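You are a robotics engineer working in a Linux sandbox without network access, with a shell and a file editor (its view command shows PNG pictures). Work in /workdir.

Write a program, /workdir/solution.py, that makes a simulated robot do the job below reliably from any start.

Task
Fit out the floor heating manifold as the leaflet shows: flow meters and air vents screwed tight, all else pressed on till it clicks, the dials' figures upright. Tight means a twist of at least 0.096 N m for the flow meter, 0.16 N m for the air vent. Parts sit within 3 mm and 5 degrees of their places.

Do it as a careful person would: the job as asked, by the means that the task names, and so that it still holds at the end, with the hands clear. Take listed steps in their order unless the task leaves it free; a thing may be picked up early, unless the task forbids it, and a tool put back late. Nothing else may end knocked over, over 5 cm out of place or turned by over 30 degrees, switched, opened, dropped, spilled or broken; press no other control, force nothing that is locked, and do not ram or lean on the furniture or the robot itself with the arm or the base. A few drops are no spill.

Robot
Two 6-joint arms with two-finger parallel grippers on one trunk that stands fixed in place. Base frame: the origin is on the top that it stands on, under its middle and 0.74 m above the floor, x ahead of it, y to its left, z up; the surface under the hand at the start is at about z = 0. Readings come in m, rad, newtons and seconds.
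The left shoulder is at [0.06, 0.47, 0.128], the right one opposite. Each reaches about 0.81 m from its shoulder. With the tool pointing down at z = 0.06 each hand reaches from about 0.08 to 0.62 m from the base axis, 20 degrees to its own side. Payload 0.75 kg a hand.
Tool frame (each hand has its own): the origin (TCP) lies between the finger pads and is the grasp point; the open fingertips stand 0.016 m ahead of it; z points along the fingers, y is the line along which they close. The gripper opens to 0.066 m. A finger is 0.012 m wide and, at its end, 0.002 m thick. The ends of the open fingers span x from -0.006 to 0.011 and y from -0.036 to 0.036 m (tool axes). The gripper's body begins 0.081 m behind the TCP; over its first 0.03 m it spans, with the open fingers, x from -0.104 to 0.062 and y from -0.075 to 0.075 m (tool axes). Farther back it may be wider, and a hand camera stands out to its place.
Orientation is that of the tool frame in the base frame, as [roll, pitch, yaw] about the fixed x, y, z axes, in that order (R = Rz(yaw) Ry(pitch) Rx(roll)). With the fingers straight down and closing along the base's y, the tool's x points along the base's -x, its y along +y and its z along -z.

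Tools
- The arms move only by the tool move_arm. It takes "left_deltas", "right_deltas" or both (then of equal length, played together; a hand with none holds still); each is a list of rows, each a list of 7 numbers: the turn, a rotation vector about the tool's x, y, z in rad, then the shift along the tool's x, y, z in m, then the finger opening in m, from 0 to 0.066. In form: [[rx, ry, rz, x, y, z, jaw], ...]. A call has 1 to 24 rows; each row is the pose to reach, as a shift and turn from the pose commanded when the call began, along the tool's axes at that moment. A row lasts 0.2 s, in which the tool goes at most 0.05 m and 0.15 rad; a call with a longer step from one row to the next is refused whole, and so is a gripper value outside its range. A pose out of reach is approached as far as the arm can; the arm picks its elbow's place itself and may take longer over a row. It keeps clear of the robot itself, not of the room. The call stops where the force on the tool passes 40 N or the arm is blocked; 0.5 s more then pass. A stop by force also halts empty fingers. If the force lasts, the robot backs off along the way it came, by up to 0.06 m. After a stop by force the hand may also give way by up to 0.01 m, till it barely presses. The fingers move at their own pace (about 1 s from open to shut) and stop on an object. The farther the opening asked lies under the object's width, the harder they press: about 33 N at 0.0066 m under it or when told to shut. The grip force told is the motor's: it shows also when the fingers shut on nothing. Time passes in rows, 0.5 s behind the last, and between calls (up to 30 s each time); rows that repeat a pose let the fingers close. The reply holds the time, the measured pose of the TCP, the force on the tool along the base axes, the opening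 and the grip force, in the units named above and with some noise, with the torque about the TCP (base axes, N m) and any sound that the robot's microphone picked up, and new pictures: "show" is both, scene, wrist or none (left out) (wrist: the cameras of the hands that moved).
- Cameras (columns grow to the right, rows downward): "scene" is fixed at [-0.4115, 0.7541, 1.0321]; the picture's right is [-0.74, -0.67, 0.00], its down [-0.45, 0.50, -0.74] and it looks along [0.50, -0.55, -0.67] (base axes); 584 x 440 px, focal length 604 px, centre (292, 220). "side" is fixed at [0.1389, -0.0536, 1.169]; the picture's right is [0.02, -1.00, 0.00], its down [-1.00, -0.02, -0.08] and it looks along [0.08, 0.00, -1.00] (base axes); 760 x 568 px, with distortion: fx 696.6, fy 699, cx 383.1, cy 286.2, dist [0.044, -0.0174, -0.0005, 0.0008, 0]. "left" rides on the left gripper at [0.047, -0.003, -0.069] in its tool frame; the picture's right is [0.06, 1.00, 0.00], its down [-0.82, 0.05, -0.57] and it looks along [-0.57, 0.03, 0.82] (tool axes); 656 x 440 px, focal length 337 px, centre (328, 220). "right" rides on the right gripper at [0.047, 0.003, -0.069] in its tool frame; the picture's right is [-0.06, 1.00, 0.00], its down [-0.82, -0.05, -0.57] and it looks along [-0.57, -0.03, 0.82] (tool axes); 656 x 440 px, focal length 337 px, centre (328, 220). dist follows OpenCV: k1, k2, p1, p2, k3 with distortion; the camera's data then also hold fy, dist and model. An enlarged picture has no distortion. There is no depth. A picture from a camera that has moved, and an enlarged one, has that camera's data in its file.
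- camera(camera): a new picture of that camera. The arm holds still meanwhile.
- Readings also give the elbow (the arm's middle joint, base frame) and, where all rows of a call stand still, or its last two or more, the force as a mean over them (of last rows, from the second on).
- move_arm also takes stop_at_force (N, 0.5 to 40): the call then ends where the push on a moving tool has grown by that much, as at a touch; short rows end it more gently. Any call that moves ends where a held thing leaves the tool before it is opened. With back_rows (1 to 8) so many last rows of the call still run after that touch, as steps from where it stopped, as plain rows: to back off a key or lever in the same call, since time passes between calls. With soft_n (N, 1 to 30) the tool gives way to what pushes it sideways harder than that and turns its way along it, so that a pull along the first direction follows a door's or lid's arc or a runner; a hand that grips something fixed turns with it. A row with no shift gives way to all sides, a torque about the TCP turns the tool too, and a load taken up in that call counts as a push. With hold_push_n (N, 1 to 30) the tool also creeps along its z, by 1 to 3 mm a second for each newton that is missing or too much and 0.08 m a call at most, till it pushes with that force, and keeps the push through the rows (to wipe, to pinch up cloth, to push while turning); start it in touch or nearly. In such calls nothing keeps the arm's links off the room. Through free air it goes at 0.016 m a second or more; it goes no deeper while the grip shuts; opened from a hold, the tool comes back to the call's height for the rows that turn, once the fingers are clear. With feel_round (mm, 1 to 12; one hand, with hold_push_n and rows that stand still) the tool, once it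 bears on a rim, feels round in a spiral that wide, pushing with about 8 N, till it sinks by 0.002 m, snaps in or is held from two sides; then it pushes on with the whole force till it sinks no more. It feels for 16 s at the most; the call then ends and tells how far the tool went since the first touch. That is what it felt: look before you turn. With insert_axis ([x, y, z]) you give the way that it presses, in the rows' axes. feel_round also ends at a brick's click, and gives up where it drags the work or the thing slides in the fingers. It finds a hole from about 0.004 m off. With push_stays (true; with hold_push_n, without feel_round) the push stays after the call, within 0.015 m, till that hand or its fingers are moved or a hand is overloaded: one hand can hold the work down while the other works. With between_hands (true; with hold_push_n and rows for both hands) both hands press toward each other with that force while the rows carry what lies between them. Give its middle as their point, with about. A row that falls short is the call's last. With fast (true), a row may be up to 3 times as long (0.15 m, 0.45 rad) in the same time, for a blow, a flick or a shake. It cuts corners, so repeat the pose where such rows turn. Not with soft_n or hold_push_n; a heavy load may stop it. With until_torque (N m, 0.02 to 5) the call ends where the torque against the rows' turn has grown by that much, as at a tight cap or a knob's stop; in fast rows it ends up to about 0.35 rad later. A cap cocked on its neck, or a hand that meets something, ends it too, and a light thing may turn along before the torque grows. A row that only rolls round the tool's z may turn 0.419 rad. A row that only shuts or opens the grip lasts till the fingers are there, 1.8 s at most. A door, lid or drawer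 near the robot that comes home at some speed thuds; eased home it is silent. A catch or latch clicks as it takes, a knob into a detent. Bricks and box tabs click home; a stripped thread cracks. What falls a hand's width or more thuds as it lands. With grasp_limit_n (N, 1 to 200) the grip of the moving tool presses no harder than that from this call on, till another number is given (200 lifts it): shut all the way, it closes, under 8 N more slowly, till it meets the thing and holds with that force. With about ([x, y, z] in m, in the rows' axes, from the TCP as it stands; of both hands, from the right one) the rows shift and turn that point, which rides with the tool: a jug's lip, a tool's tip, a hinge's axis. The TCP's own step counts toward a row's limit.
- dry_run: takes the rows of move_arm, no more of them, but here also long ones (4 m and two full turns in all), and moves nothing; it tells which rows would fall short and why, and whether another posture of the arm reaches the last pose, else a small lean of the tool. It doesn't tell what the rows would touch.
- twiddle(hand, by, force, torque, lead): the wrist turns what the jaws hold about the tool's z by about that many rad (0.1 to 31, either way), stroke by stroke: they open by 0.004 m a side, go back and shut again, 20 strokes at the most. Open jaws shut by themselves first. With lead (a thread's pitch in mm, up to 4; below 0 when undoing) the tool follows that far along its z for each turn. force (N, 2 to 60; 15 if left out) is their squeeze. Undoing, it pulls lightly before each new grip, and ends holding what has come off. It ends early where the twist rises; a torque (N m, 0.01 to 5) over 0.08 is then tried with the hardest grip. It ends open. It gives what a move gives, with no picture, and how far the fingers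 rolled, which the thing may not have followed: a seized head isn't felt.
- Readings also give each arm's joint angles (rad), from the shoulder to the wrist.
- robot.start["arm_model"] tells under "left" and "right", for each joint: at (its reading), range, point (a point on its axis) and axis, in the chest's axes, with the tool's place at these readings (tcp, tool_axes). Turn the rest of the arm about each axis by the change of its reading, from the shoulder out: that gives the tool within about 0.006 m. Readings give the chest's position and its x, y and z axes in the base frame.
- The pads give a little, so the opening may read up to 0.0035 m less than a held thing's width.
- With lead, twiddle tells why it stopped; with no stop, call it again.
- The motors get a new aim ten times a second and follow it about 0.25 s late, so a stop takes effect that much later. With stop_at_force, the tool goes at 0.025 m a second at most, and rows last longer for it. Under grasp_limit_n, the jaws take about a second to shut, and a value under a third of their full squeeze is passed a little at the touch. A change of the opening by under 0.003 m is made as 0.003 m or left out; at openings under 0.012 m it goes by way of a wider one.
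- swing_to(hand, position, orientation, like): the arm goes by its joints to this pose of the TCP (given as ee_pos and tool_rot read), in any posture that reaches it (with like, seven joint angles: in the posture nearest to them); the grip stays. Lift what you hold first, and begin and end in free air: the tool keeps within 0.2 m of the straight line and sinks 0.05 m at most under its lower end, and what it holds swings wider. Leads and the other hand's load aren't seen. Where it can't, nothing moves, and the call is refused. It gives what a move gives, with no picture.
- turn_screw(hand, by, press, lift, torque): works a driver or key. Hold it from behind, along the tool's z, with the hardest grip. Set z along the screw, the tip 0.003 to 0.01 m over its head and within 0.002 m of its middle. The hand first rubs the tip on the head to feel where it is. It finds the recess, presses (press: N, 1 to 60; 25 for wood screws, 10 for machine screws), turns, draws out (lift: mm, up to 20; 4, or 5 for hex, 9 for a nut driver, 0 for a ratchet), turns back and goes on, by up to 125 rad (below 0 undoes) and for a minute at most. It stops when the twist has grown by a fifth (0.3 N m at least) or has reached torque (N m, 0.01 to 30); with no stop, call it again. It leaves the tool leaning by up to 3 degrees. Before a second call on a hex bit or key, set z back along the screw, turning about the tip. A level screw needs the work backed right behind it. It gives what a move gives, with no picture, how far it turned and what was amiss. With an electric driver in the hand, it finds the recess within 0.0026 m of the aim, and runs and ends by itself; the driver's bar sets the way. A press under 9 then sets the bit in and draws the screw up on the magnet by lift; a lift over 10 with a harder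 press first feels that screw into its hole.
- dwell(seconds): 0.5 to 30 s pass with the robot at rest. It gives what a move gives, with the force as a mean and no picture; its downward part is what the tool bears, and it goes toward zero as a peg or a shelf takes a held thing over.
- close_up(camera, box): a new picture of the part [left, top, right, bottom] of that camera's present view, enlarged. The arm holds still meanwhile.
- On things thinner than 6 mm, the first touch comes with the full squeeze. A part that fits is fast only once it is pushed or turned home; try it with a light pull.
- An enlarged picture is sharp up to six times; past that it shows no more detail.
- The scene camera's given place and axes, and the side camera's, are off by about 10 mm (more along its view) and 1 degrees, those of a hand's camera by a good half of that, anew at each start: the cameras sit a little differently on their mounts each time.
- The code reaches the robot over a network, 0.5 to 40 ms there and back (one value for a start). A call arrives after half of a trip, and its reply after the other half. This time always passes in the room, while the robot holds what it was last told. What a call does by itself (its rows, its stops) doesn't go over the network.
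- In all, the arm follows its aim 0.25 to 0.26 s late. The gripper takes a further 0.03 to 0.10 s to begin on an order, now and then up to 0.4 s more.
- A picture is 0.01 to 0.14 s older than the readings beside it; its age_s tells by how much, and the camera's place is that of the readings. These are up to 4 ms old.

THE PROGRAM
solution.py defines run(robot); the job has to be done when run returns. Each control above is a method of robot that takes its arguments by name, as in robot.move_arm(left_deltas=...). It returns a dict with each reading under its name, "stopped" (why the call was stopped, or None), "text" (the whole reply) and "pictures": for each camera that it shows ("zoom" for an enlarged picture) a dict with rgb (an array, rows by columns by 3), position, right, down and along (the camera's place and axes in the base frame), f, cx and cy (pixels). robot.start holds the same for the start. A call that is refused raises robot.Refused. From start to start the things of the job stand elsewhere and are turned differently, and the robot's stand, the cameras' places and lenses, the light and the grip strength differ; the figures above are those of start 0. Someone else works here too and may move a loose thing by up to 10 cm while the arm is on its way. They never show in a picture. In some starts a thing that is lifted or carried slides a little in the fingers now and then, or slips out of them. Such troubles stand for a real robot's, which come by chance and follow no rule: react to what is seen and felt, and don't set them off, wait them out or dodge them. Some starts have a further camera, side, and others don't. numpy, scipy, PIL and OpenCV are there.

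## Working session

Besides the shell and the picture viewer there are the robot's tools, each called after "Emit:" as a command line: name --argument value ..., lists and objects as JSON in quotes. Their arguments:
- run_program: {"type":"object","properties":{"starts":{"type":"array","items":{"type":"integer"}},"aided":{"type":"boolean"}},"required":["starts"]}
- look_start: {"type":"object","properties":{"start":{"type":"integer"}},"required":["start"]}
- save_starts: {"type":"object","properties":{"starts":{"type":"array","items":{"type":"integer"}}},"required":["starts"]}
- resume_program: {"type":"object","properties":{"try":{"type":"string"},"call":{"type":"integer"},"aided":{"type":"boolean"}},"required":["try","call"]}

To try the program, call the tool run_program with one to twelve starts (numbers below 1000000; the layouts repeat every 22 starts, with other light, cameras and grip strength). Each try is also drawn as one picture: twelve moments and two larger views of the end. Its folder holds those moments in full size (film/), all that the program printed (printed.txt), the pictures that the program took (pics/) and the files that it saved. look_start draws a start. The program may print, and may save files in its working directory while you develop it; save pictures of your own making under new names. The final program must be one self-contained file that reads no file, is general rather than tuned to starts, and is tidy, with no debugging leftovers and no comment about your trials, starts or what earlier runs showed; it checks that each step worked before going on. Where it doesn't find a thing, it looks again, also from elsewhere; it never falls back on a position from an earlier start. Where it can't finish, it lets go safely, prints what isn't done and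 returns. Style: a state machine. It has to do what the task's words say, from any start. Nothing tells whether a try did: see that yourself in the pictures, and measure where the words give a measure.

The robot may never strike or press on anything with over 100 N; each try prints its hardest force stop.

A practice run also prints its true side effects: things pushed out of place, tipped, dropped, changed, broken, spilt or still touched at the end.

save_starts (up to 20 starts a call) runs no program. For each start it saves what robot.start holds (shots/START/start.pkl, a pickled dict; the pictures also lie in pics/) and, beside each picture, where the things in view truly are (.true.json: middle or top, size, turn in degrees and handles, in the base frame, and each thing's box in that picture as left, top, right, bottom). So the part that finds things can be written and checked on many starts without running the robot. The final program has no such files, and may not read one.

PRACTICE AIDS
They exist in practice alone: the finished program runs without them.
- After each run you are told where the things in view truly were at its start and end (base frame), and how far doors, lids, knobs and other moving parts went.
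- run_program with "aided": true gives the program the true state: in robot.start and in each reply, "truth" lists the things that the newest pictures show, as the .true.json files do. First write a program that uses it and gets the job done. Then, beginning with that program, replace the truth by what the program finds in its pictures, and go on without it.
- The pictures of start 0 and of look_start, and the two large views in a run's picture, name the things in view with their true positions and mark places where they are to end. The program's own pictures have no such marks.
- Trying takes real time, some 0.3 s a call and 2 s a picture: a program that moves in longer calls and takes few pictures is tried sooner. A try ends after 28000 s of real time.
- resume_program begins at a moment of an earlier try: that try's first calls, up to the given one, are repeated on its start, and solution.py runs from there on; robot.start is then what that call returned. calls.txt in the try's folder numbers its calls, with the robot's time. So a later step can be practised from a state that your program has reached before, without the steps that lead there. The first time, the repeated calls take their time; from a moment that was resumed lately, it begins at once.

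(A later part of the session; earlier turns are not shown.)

View /workdir/v/a.png

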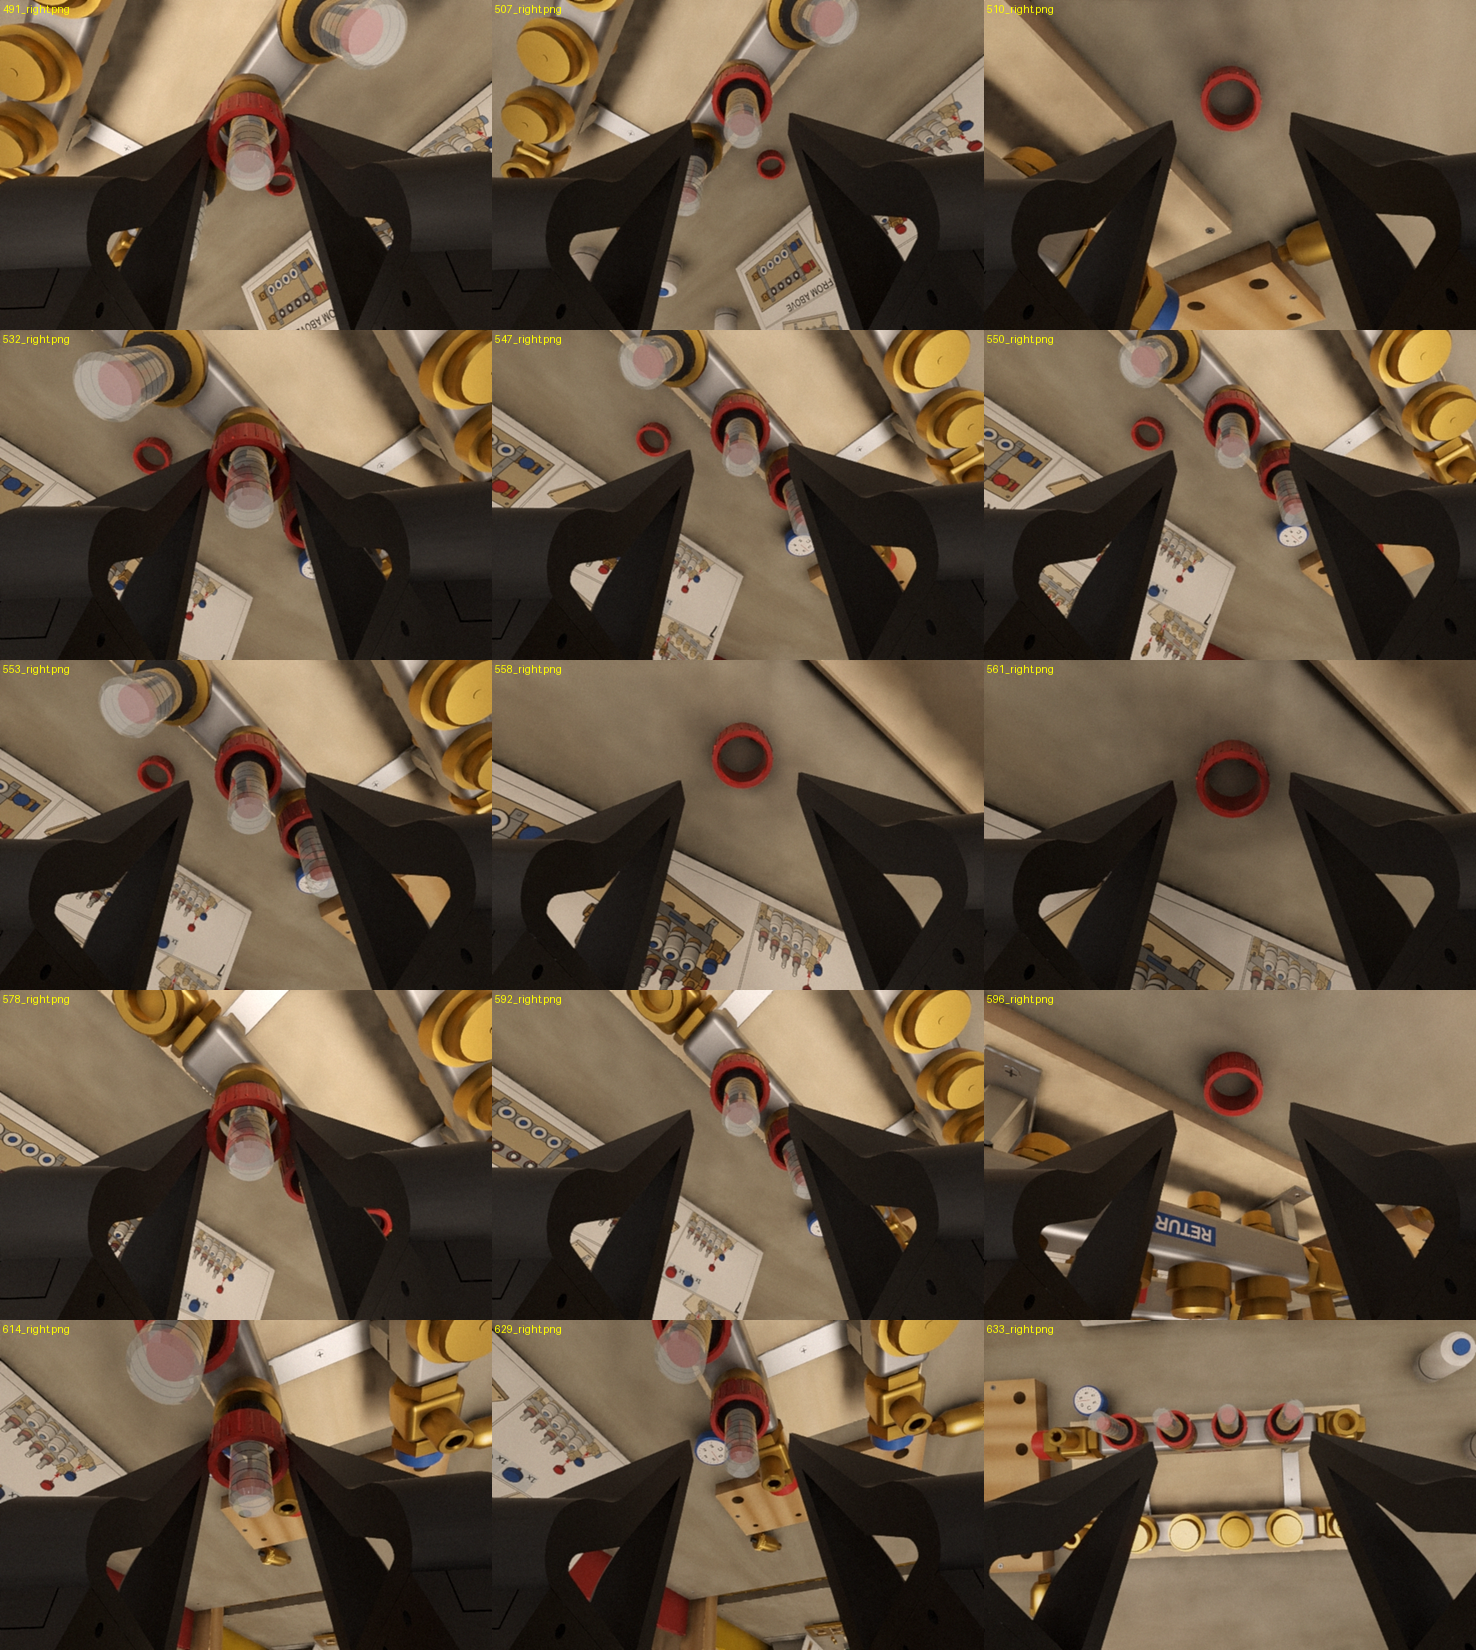

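```bash
cd /workdir; cat off.py; cat src/d_xfind.py; cat src/c_parts.py
```

```text
# offline: load a job checkpoint with the present source
import glob as _g, pickle, time, json, sys, os
exec(compile(''.join(open(f).read() for f in sorted(_g.glob('/workdir/'+os.environ.get('SRC','src')+'/*.py')))+open('/workdir/harness.py').read(),'all_src','exec'))
from mont import mont
def say(*a): print(*a)
class _Fake:
    Refused=KeyError
def load(path):
    f=_Fake(); f.start=pickle.load(open(os.path.dirname(path)+'/start.pk','rb')); _S['robot']=_Robot(f)
    return _Unpickler(open(path,'rb')).load()[0]
def loadview(path):
    d=pickle.load(open(path,'rb'))
    v=View(dict(rgb=d['rgb'],f=d['f'],cx=d['centre'][0]+.5,cy=d['centre'][1]+.5),Pose(*d['cam'])); T=Pose(*d['tool'])
    for k in finger_hulls(d['jaw']): v.hide(T(k),3)
    return v,d
COL={'dark':(255,0,255),'red':(0,255,0),'blue':(255,255,0),'brass':(0,255,255),'white':(255,0,0),'wood':(0,0,255),'bright':(255,0,0)}
def draw(v,E,s=1,im=None):
    if im is None: im=cv2.resize(v.rgb,None,fx=s,fy=s,interpolation=cv2.INTER_CUBIC)
    E,px,n=v.trace(E)
    for p,m in zip(px,E.material): cv2.circle(im,tuple(((p+.5)*s*16-8).round().astype(int).tolist()),14,COL.get(MATERIALS[m],(255,128,0)),-1,cv2.LINE_AA,4)
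    return im


# ---------------------------------------------------------------- finding loose parts

# For each material, the mean and the spread of red over green, blue over green and brightness,
# all as logarithms and against the colour of the table ("bright").
COLOURS = np.array([
    [(-0.03, 0.07, -1.10), (0.055, 0.07, 0.38)],
    [(0.80, -0.06, -0.90), (0.24, 0.12, 0.50)],
    [(-0.45, 0.50, -0.30), (0.18, 0.18, 0.45)],
    [(0.20, -0.65, -0.45), (0.12, 0.22, 0.50)],
    [(-0.03, 0.085, 0.15), (0.04, 0.035, 0.30)],
    [(0.08, -0.17, 0.15), (0.055, 0.08, 0.25)],
    [(0.00, -0.01, -0.10), (0.025, 0.025, 0.28)]], np.float32)
DARK, WHITE, WOOD, TABLE = map(MATERIALS.index, ("dark", "white", "wood", "bright"))
MIRRORED = 0.3  # how well the table's colour passes for a white side, which mirrors it
TOPS = ((0.0, None), (BOARD_TOP * MM, Solids(BENCH_SOLIDS[:1])), (BLOCK_TOP * MM, Solids(BENCH_SOLIDS[1:2])))


def well_seen(points, eye):
    distance = norm(points - eye)
    return (distance < 0.5) & (eye[2] - points[..., 2] > 0.5 * distance)


def best_of(parts):
    return max(filter(None, parts), key=lambda part: part.merit, default=None)


class Finder:
    """Finds loose parts in one view: by their colours first, and then by their edges."""

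    def __init__(self, view, standing, on_table):
        """standing: the solids that are no loose parts. on_table(points): whether they lie where parts can be."""
        self.view, self.eye, self.standing = view, view.camera.p, Solids(standing)
        hand = view.hidden.copy()
        for hull in self.standing.hulls()[2:] + BENCH_CAPS:
            view.hide(hull, 3)
        self.blocked = view.hidden > 0
        for hull in self.standing.hulls()[:2]:
            view.hide(hull, 1)
        bare, view.hidden = view.hidden == 0, hand
        pixels = np.stack(np.meshgrid(*map(np.arange, view.size)), -1)[::4, ::4]
        points = view.on_level(pixels, 0)
        ground = cv2.resize((on_table(points) & well_seen(points, self.eye)).astype(np.uint8), view.size) > 0
        smooth = cv2.GaussianBlur(view.rgb.astype(np.float32), (0, 0), 0.8)
        table = bare & ground if (bare & ground).sum() > 5000 else hand == 0
        logs = np.log((smooth + 8) / (np.median(smooth[table][::7], 0) + 8))
        colour = logs @ np.float32([[1, 0, 1 / 3], [-1, -1, 1 / 3], [0, 1, 1 / 3]])
        odds = np.array([(1 + (((colour - mean) / spread) ** 2).sum(2) / 6) ** -4.5 / spread.prod() ** 0.7
                         for mean, spread in COLOURS])
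        self.odds = odds / odds.sum(0)
        self.odds[DARK] += self.odds[WHITE] * np.clip(0.7 - 4 * colour[..., 2], 0, 1)  # gloss on black
        self.odds[WHITE] += MIRRORED * self.odds[TABLE]
        self.foreign = self.odds[WOOD] + self.odds[TABLE] < 0.3
        self.seeds = self.foreign & ground & ~self.blocked

    def edges_of(self, kind):
        return self.standing.past(kind.shape, self.eye)

    def colour_match(self, part):
        """The share of the part that is in sight, and the share of that which has the part's colours."""
        points, materials, areas = part.kind.shape.seen_dots(part.pose, self.eye)
        pixels = self.view.project(points)
        seen = self.view.shows(pixels) & ~self.standing.covers(points, self.eye)
        odds = self.view.at(self.odds.transpose(1, 2, 0), pixels)[np.arange(len(points)), materials]
        return (areas * seen).sum() / (areas.sum() + 1e-9), (areas * seen * odds).sum() / ((areas * seen).sum() + 1e-9)

    def dropped(self, part, level):
        """The part slid along the line of sight till it lies on this level."""
        ray = part.middle - self.eye
        return Part(part.kind, part.pose.shifted(ray * (level - part.lowest) / ray[2]))

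    def refine(self, part, least_in_sight=0.35):
        """The part moved onto its edges, or None where it is not seen."""
        tips = part.propped or part.kind in DIALS and 0.1 < part.tilt < 1.2
        tipping = unit(np.cross(Z, part.pose.axis)) * tips
        spread = np.c_[np.diag([0.02, 0.02, 0.12, 4 * MM, 4 * MM, 1.5 * MM]), np.r_[0.1 * tipping, 0, 0, 0]]
        fit = self.view.fit(self.edges_of(part.kind), part.pose, part.middle, spread, (6, 6, 3) if tips else (6, 3))
        found = Part(part.kind, fit.pose)
        in_sight, match = self.colour_match(found)
        if in_sight < least_in_sight or match < 0.5 or fit.share < 0.45 or match + fit.share < 1.2:
            return None
        spin = part.pose.twist_to(fit.pose)[:3]
        pose = part.pose.turned(spin @ tipping * tipping, part.middle).turned(spin[2] * Z, part.middle)
        found = self.dropped(Part(part.kind, pose.shifted(found.middle - part.middle)), part.lowest)
        found.doubt = norm(found.middle - self.eye) ** 2 * 0.05 / in_sight ** 2
        if part.propped and part.kind not in DIALS and not -5 * MM < self.room_round(found) < 4 * MM:
            return None
        found.merit = match * fit.share * in_sight ** 0.3 * found.likelihood
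        return found

    def room_round(self, part):
        return self.standing.gaps(part.pose(part.kind.shape.dots[0][::3])).min()

    def again(self, part):
        """The part, if it is still about where it was."""
        reach = (10 * MM + part.doubt) * self.view.f / norm(part.middle - self.eye)
        found = [self.refine(part)]
        if not found[0] or found[0].merit < 0.6:
            for points, pixels in self.view.search(self.edges_of(part.kind)(part.pose), reach, keep=2):
                before, after = (self.view.on_level(where.mean(0), part.middle[2])
                                 for where in (self.view.project(points), pixels))
                found.append(self.refine(Part(part.kind, part.pose.shifted(after - before))))
        return best_of(found)

    def outline(self, part, margin):
        """The pixels that a part covers, and so many more round it."""
        corners = cv2.convexHull(self.view.project(part.pose(part.kind.shape.hull)).round().astype(np.int32))
        mask = cv2.fillConvexPoly(np.zeros(self.seeds.shape, np.uint8), corners, 1)
        return cv2.dilate(mask, np.ones((2 * margin + 1,) * 2)) > 0

    def claim(self, part):
        """Takes the part's pixels out of the search."""
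        self.blocked |= self.outline(part, 0)
        self.seeds &= ~self.outline(part, 3)

    def credible(self, part):
        """Whether a find is good enough. A short part on its side has to stand out, as it is like any stripe."""
        if part.kind in (METER, VENT) or part.tilt < 0.1:
            return part.merit > 0.42
        round_it = self.outline(part, 10) & ~self.outline(part, 3) & (self.view.hidden == 0)
        return part.merit * (1 - self.foreign[round_it].sum() / (round_it.sum() + 1)) > 0.42

    def guesses(self, seed, kinds):
        """The kinds and poses that best explain the colours round a pixel."""
        view, margin = self.view, 200
        evidence = np.where(self.blocked, 0, 1.7 * self.odds[:WOOD] - 0.7 + 0.5 * self.odds[WOOD])
        evidence = np.pad(evidence, ((0, 0), (margin, margin), (margin, margin)))
        steps = np.arange(-27, 28, 3) * MM
        shifts = np.array([(x, y, 0) for x in steps for y in steps if math.hypot(x, y) < 28 * MM])
        odds, guesses = self.odds[:WOOD, seed[1], seed[0]], []
        for kind in kinds:
            if odds[kind.shape.dots[2]].max() < 0.5 * odds.max():
                continue
            for tilt in kind.rests:
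                middle = view.on_level(seed, kind.at_rest(Z, tilt, 0).middle[2])
                slides = np.rint(view.project(middle + shifts) - view.project(middle)).astype(int)
                best = (0, kind, None)
                for bearing in np.arange(0, 180 if kind.two_way else 360, 18 if tilt % 180 else 360) * DEG:
                    pose = kind.at_rest(middle, tilt, bearing).pose
                    points, materials, areas = kind.shape.seen_dots(pose, self.eye, 2)
                    pixels = np.rint(view.project(points)).astype(int) + slides[:, None] + margin
                    pixels = np.clip(pixels, 0, view.size + 2 * margin - 1)
                    scores = evidence[materials, pixels[..., 1], pixels[..., 0]] @ areas
                    if scores.max() > best[0]:
                        best = (scores.max(), kind, pose.shifted(shifts[scores.argmax()]))
                guesses.append(best)
        guesses.sort(key=lambda guess: -guess[0])
        return [Part(kind, pose) for score, kind, pose in guesses[:4] if score > max(3, 0.55 * guesses[0][0])]

    def lies(self, part):
        """The ways for a part to lie that seem much the same to the camera: on any top, or propped on its edge."""
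        for level, top in TOPS:
            there = self.dropped(part, level)
            carried = top is None or top.gaps(there.middle[None] * (1, 1, 0)).min() < 0
            if carried and self.room_round(there) > -6 * MM:
                yield there
        if part.kind in (METER, VENT) and part.tilt > 1 and self.room_round(part) < -2 * MM:
            tipping = unit(np.cross(Z, part.pose.axis))
            for angle in np.outer(np.arange(8, 37, 4), (-1, 1)).ravel() * DEG:
                there = self.dropped(Part(part.kind, part.pose.turned(angle * tipping, part.middle)), 0)
                if self.room_round(there) > -2 * MM:
                    yield there
                    break

    def new_parts(self, kinds):
        """The parts of these kinds among the pixels not yet claimed."""
        parts, (count, patches) = [], cv2.connectedComponents(self.seeds.astype(np.uint8))
        promise = np.ones(count)
        for _ in range(24):
            thick = cv2.GaussianBlur(self.seeds.astype(np.float32), (0, 0), 3) * self.seeds
            if thick.max() < 0.4:
                break
            row, column = np.unravel_index((thick * (thick >= 0.4) * promise[patches]).argmax(), thick.shape)
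            seed = np.array([column, row])
            guesses = self.guesses(seed, kinds)
            found = best_of(self.refine(there, 0.5) for guess in guesses for there in self.lies(guess))
            found = found if found and self.credible(found) else None
            if found:
                parts.append(found)
                self.claim(found)
            else:
                promise[patches[row, column]] *= 0.6
            radius = (4 if found else 14) * MM * self.view.f / norm(self.view.on_level(seed, 0.02) - self.eye)
            self.seeds &= cv2.circle(np.ones(thick.shape, np.uint8), seed.tolist(), int(radius) + 1, 0, -1) > 0
        return parts


def find_leaflet(views):
    """The leaflet's pose, as the one at which its border is most clearly brighter inside than outside."""
    def votes(poses):
        total = np.zeros(len(poses))
        sides = [np.array([pose(LEAFLET_BORDER.point + side * LEAFLET_BORDER.out) for pose in poses])
                 for side in (-gap, gap)]
        for view in views:
            hand = view.hidden.copy()
            for hull in BENCH.hulls():
                view.hide(hull, 2)
            inside, outside = (view.project(side) for side in sides)
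            grey = cv2.GaussianBlur(view.smooth[..., 2], (0, 0), 1.0)
            step = np.clip(view.at(grey, inside) - view.at(grey, outside), -0.12, 0.12) - 0.03
            total += (step * view.shows(inside) * view.shows(outside)).sum(1)
            view.hidden = hand
        return total

    best, span = np.array([0.24, 0, 0]), np.array([0.09, 0.1, 10 * DEG])
    for counts, gap in (((21, 23, 11), 7 * MM), ((9, 9, 9), 3 * MM)):
        grid = np.stack(np.meshgrid(*map(np.linspace, best - span, best + span, counts)), -1).reshape(-1, 3)
        scores = votes([Pose([x, y, 0], about_z(angle)) for x, y, angle in grid])
        best, span = grid[scores.argmax()], 2.4 * span / (np.array(counts) - 1)
    return Pose([*best[:2], 0], about_z(best[2]))


FACE_PIXEL, FACE_HALF = 0.25 * MM, 66


def dial_print():
    """The print on a dial's face: ticks, needle, figures and unit."""
    face = np.zeros((2 * FACE_HALF + 1,) * 2, np.uint8)

    def pixel(radius, degrees):
        return FACE_HALF + radius * MM / FACE_PIXEL * np.array([math.sin(degrees * DEG), -math.cos(degrees * DEG)])

    for degrees, inner, outer in [(degrees, 13.5, 15.8) for degrees in range(-120, 121, 15)] + [(-84, -2.5, 13.5)]:
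        ends = (np.rint(16 * pixel(radius, degrees)).astype(int).tolist() for radius in (inner, outer))
        cv2.line(face, *ends, 200, 1, cv2.LINE_AA, 4)
    for degrees, text in zip(range(-120, 181, 60), ("0", "20", "40", "60", "80", "C")):
        font = (cv2.FONT_HERSHEY_SIMPLEX, 0.8 if len(text) == 1 else 0.5)
        (width, height), _ = cv2.getTextSize(text, *font, 1)
        corner = np.rint(pixel(10.3, degrees) + (1 - width / 2, height / 2 - 1)).astype(int).tolist()
        cv2.putText(face, text, corner, *font, 255, 3 - len(text), cv2.LINE_AA)
    return cv2.GaussianBlur(face.astype(np.float32), (0, 0), 1.6)


DIAL_PRINT = dial_print()


def read_dial(view, pose):
    """A dial's pose, turned about its axis till its x is the top of its figures, or None if they are not clear."""
    steps = np.arange(FACE_HALF + 8, -FACE_HALF - 9, -1) * FACE_PIXEL
    pixels = view.project(pose(np.stack(np.meshgrid(steps, steps, RED_DIAL.shape.top, indexing="ij"), -1)[:, :, 0]))
    grey = np.log(cv2.remap(view.smooth[..., 1], pixels.astype(np.float32), None, cv2.INTER_LINEAR) + 0.02)
    ink = cv2.morphologyEx(grey, cv2.MORPH_BLACKHAT, cv2.getStructuringElement(cv2.MORPH_ELLIPSE, (9, 9)))
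    ink *= view.shows(pixels) & (np.hypot(steps[:, None], steps) < 16.8 * MM)
    ink = cv2.GaussianBlur(np.minimum(ink, np.percentile(ink, 98)), (0, 0), 1.0)

    def match(degrees):
        turned = cv2.warpAffine(DIAL_PRINT, cv2.getRotationMatrix2D((FACE_HALF,) * 2, degrees, 1), DIAL_PRINT.shape)
        return cv2.matchTemplate(ink, turned, cv2.TM_CCOEFF_NORMED).max()

    coarse = np.arange(0.0, 360, 3)
    scores = np.array([match(degrees) for degrees in coarse])
    best = coarse[scores.argmax()]
    rival = scores[np.abs(wrap((coarse - best) * DEG)) > 20 * DEG].max()
    if scores.max() < rival + 0.12:
        return None
    return pose @ Pose(R=about_z(max(best + np.arange(-2, 2.1, 0.25), key=match) * DEG))


# ---------------------------------------------------------------- the loose parts

DOWN = np.diag([-1.0, 1.0, -1.0])
JAW_OPEN, PLAY = 66 * MM, 8 * MM


@dataclass(eq=False)
class Grip:
    pose: Pose  # of the tool in the part's frame
    width: float

    @property
    def opening(self):
        return min(self.width + PLAY, JAW_OPEN)

    def tool(self, pose, spin):
        return pose @ Pose(R=about_z(spin)) @ self.pose


@dataclass(eq=False)
class Kind:
    name: str
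    shape: Lathe
    rests: tuple   # the tilts of its axis at which it can lie on a top, in degrees
    count: int
    body: tuple    # cylinders that hold it: radius, bottom and top in mm
    grips: list    # the best first
    rough: list    # further grips, only to get it out of a tight place
    two_way: bool = False  # whether it is the same upside down

    @property
    def width(self):
        return self.grips[0].width

    def at_rest(self, middle, tilt, bearing):
        """The part lying on the table at this tilt (degrees), with its middle over this point."""
        part = Part(self, Pose(R=about_z(bearing) @ about_y(tilt * DEG)))
        return Part(self, part.pose.shifted(np.r_[(middle - part.middle)[:2], -part.lowest]))


@dataclass(eq=False)
class Part:
    kind: Kind
    pose: Pose
    doubt: float = 0.0  # how far off the pose may be
    merit: float = 1.0  # how well it fitted the picture
    read: bool = False  # for a dial: whether the pose's x is known to be the top of its figures

    @property
    def middle(self):
        return self.pose(self.kind.shape.middle)

    @property
    def tilt(self):
        return angle_between(self.pose.axis, Z)

    @property
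    def lowest(self):
        shape = self.kind.shape
        return self.pose.p[2] + (shape.z * np.cos(self.tilt) - shape.r * np.sin(self.tilt)).min()

    @property
    def on_seat(self):
        return self.lowest > 0.07

    @property
    def propped(self):
        return np.abs(np.array(self.kind.rests) * DEG - self.tilt).min() > 0.5 * DEG

    @property
    def likelihood(self):
        """Parts seldom lie otherwise than in their first way, or elsewhere than on the table."""
        return 0.85 ** (int(abs(self.tilt - self.kind.rests[0] * DEG) > DEG) + int(self.lowest > 5 * MM))

    @property
    def solids(self):
        return placed([post(0, 0, *sizes) for sizes in self.kind.body], self.pose)


def grips(width, *rows, cants=(0,), offsets=(0,)):
    """Each row gives a height on the part's axis (mm), the tool's lean to either side about its
    closing line (degrees), and how far beyond the TCP that point lies between the fingers (mm).
    A cant tilts the closing line itself (degrees), an offset shifts the tool along it (mm)."""
    return [Grip(Pose(height * MM * Z, DOWN @ turn(cant * DEG * X) @ about_y(side * lean * DEG))
                 @ Pose(np.array([-2, offset, -depth]) * MM), width * MM)
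            for cant in cants for offset in offsets for height, lean, depth in rows
            for side in ((-1, 1) if lean % 180 else (1,))]


def rim_grips(width, top):
    """Shallow grips on the upper rim of a flat part."""
    return [grip for cant in (0, 10, -10, 20, -20) for lean in (0, 10, 22, 35, 48)
            for grip in grips(width, (top - 4.5 - width / 2 * math.sin(abs(cant) * DEG), lean, 16), cants=(cant,))]


END_TO_END = grips(62, (31, 0, 11), (31, 0, 13), cants=(90, -90))
FINGERTIPS = grips(0, (5, 0, 16), (6, 15, 16), (7.5, 35, 16), cants=(0, 15, -15))  # to push with, over a point of a top


def dial(colour):
    shape = Lathe((0, 0, "brass"), (3, 0, "brass"), (4, 2.3, "brass"), (4, 19.7, colour), (18.3, 19.7, colour),
                  (20, 21.3, colour), (20, 35, colour), (17.9, 35, "white"), (0, 35, None))
    return Kind(f"{colour} dial", shape, (0, 52, 90, 180), 1, ((4, 0, 20), (20, 20, 35)),
                grips(40, (28, 0, 6), (28, 15, 6), (28, 30, 6), (28, 45, 6), (28, 65, 6), (28, 135, 15), (28, 180, 12)),
                rim_grips(40, 35))


METER = Kind("flow meter",
             Lathe((0, 0, "brass"), (7.1, 0, "brass", "wood"), (7.8, 1, "brass"), (7.8, 10, "dark"), (11.8, 10, "dark"),
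                   (11.8, 22, "dark"), (8, 26, "white"), (8, 60, "white"), (6.5, 62, "white"), (0, 62, None)),
             (95.5, 0), 4, ((8, 0, 9), (12, 9, 24), (8, 24, 62)),
             grips(16, (39, 60, 11), (39, 72, 10.5), (39, 50, 11.5), (39, 85, 9.5), (40, 40, 12), (39, 110, 10.5),
                   (42, 0, 5), (42, 25, 6)),
             grips(16, *itertools.product((36, 52), (90, 70, 110, 50, 130), (12,)), offsets=(0, 2.5, -2.5))
             + END_TO_END)
VENT = Kind("air vent",
            Lathe((0, 0, "brass"), (6.2, 0, "brass", "wood"), (6.9, 1, "brass"), (6.9, 10, "brass"), (11, 10, "brass"),
                  (15, 18, "brass"), (15, 38, "brass"), (15.15, 50, "brass"), (13, 53, "brass"), (4.5, 53, "dark"),
                  (4.5, 62, "dark"), (0, 62, None)),
            (89.5, 0), 2, ((7, 0, 9), (15.3, 11, 53), (4.5, 53, 62)),
            grips(30, (34, 60, 7), (34, 72, 7), (34, 50, 7), (34, 85, 7), (35, 40, 7), (34, 60, 11), (34, 75, 11),
                  (34, 110, 9), (35, 0, 5), (35, 25, 6)),
            grips(14, (1.5, 100, 11), (2, 115, 11), (2, 130, 11)) + END_TO_END
            + grips(9, (61, 80, 12), (60.5, 65, 12), (60, 50, 12), offsets=(0, 2.5, -2.5)))
COLLAR = Kind("locking collar",
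              Lathe((12.7, 0, "red"), (16.2, 0, "red"), (16.2, 16, "red"), (12.7, 16, "red"), (12.7, 0, None)),
              (0, 90), 4, ((16.5, 0, 16),),
              grips(33, (3.2, 0, 16), (4.8, 15, 16), (6.2, 30, 16), (7, 42, 16), (8, 60, 10), (8, 90, 8)),
              rim_grips(33, 16), two_way=True)
RING = Kind("adapter ring",
            Lathe((15.4, 0, "dark"), (17.9, 0, "dark"), (17.9, 12, "dark"), (15.4, 12, "dark"), (15.4, 0, None)),
            (0, 90), 4, ((18, 0, 12),),
            grips(36, (3.2, 0, 16), (5, 15, 16), (6.5, 30, 16), (6, 50, 11), (6, 90, 8)),
            rim_grips(36, 12), two_way=True)
ACTUATOR = Kind("valve actuator",
                Lathe((0, 9, "white"), (18, 9, "white"), (18, 0, "white"), (22.1, 0, "white"), (22.1, 11, "dark"),
                      (22.1, 13, "white"), (22.1, 42, "white"), (17, 48, "white"), (10, 48, "blue"), (10, 50.5, "blue"),
                      (9, 51.5, "blue"), (0, 51.5, None)),
                (0, 90, 180), 4, ((22, 0, 46), (12, 46, 52)),
                grips(44, (30, 0, 6), (30, 15, 6), (30, 30, 6), (30, 45, 6), (28, 62, 4), (26, 135, 6)),
                rim_grips(44, 40) + grips(44, *itertools.product((22,), (90, 70, 110, 160), (11,))))
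DIALS = RED_DIAL, BLUE_DIAL = dial("red"), dial("blue")
KINDS = (METER, VENT, COLLAR, RING, ACTUATOR, RED_DIAL, BLUE_DIAL)
```

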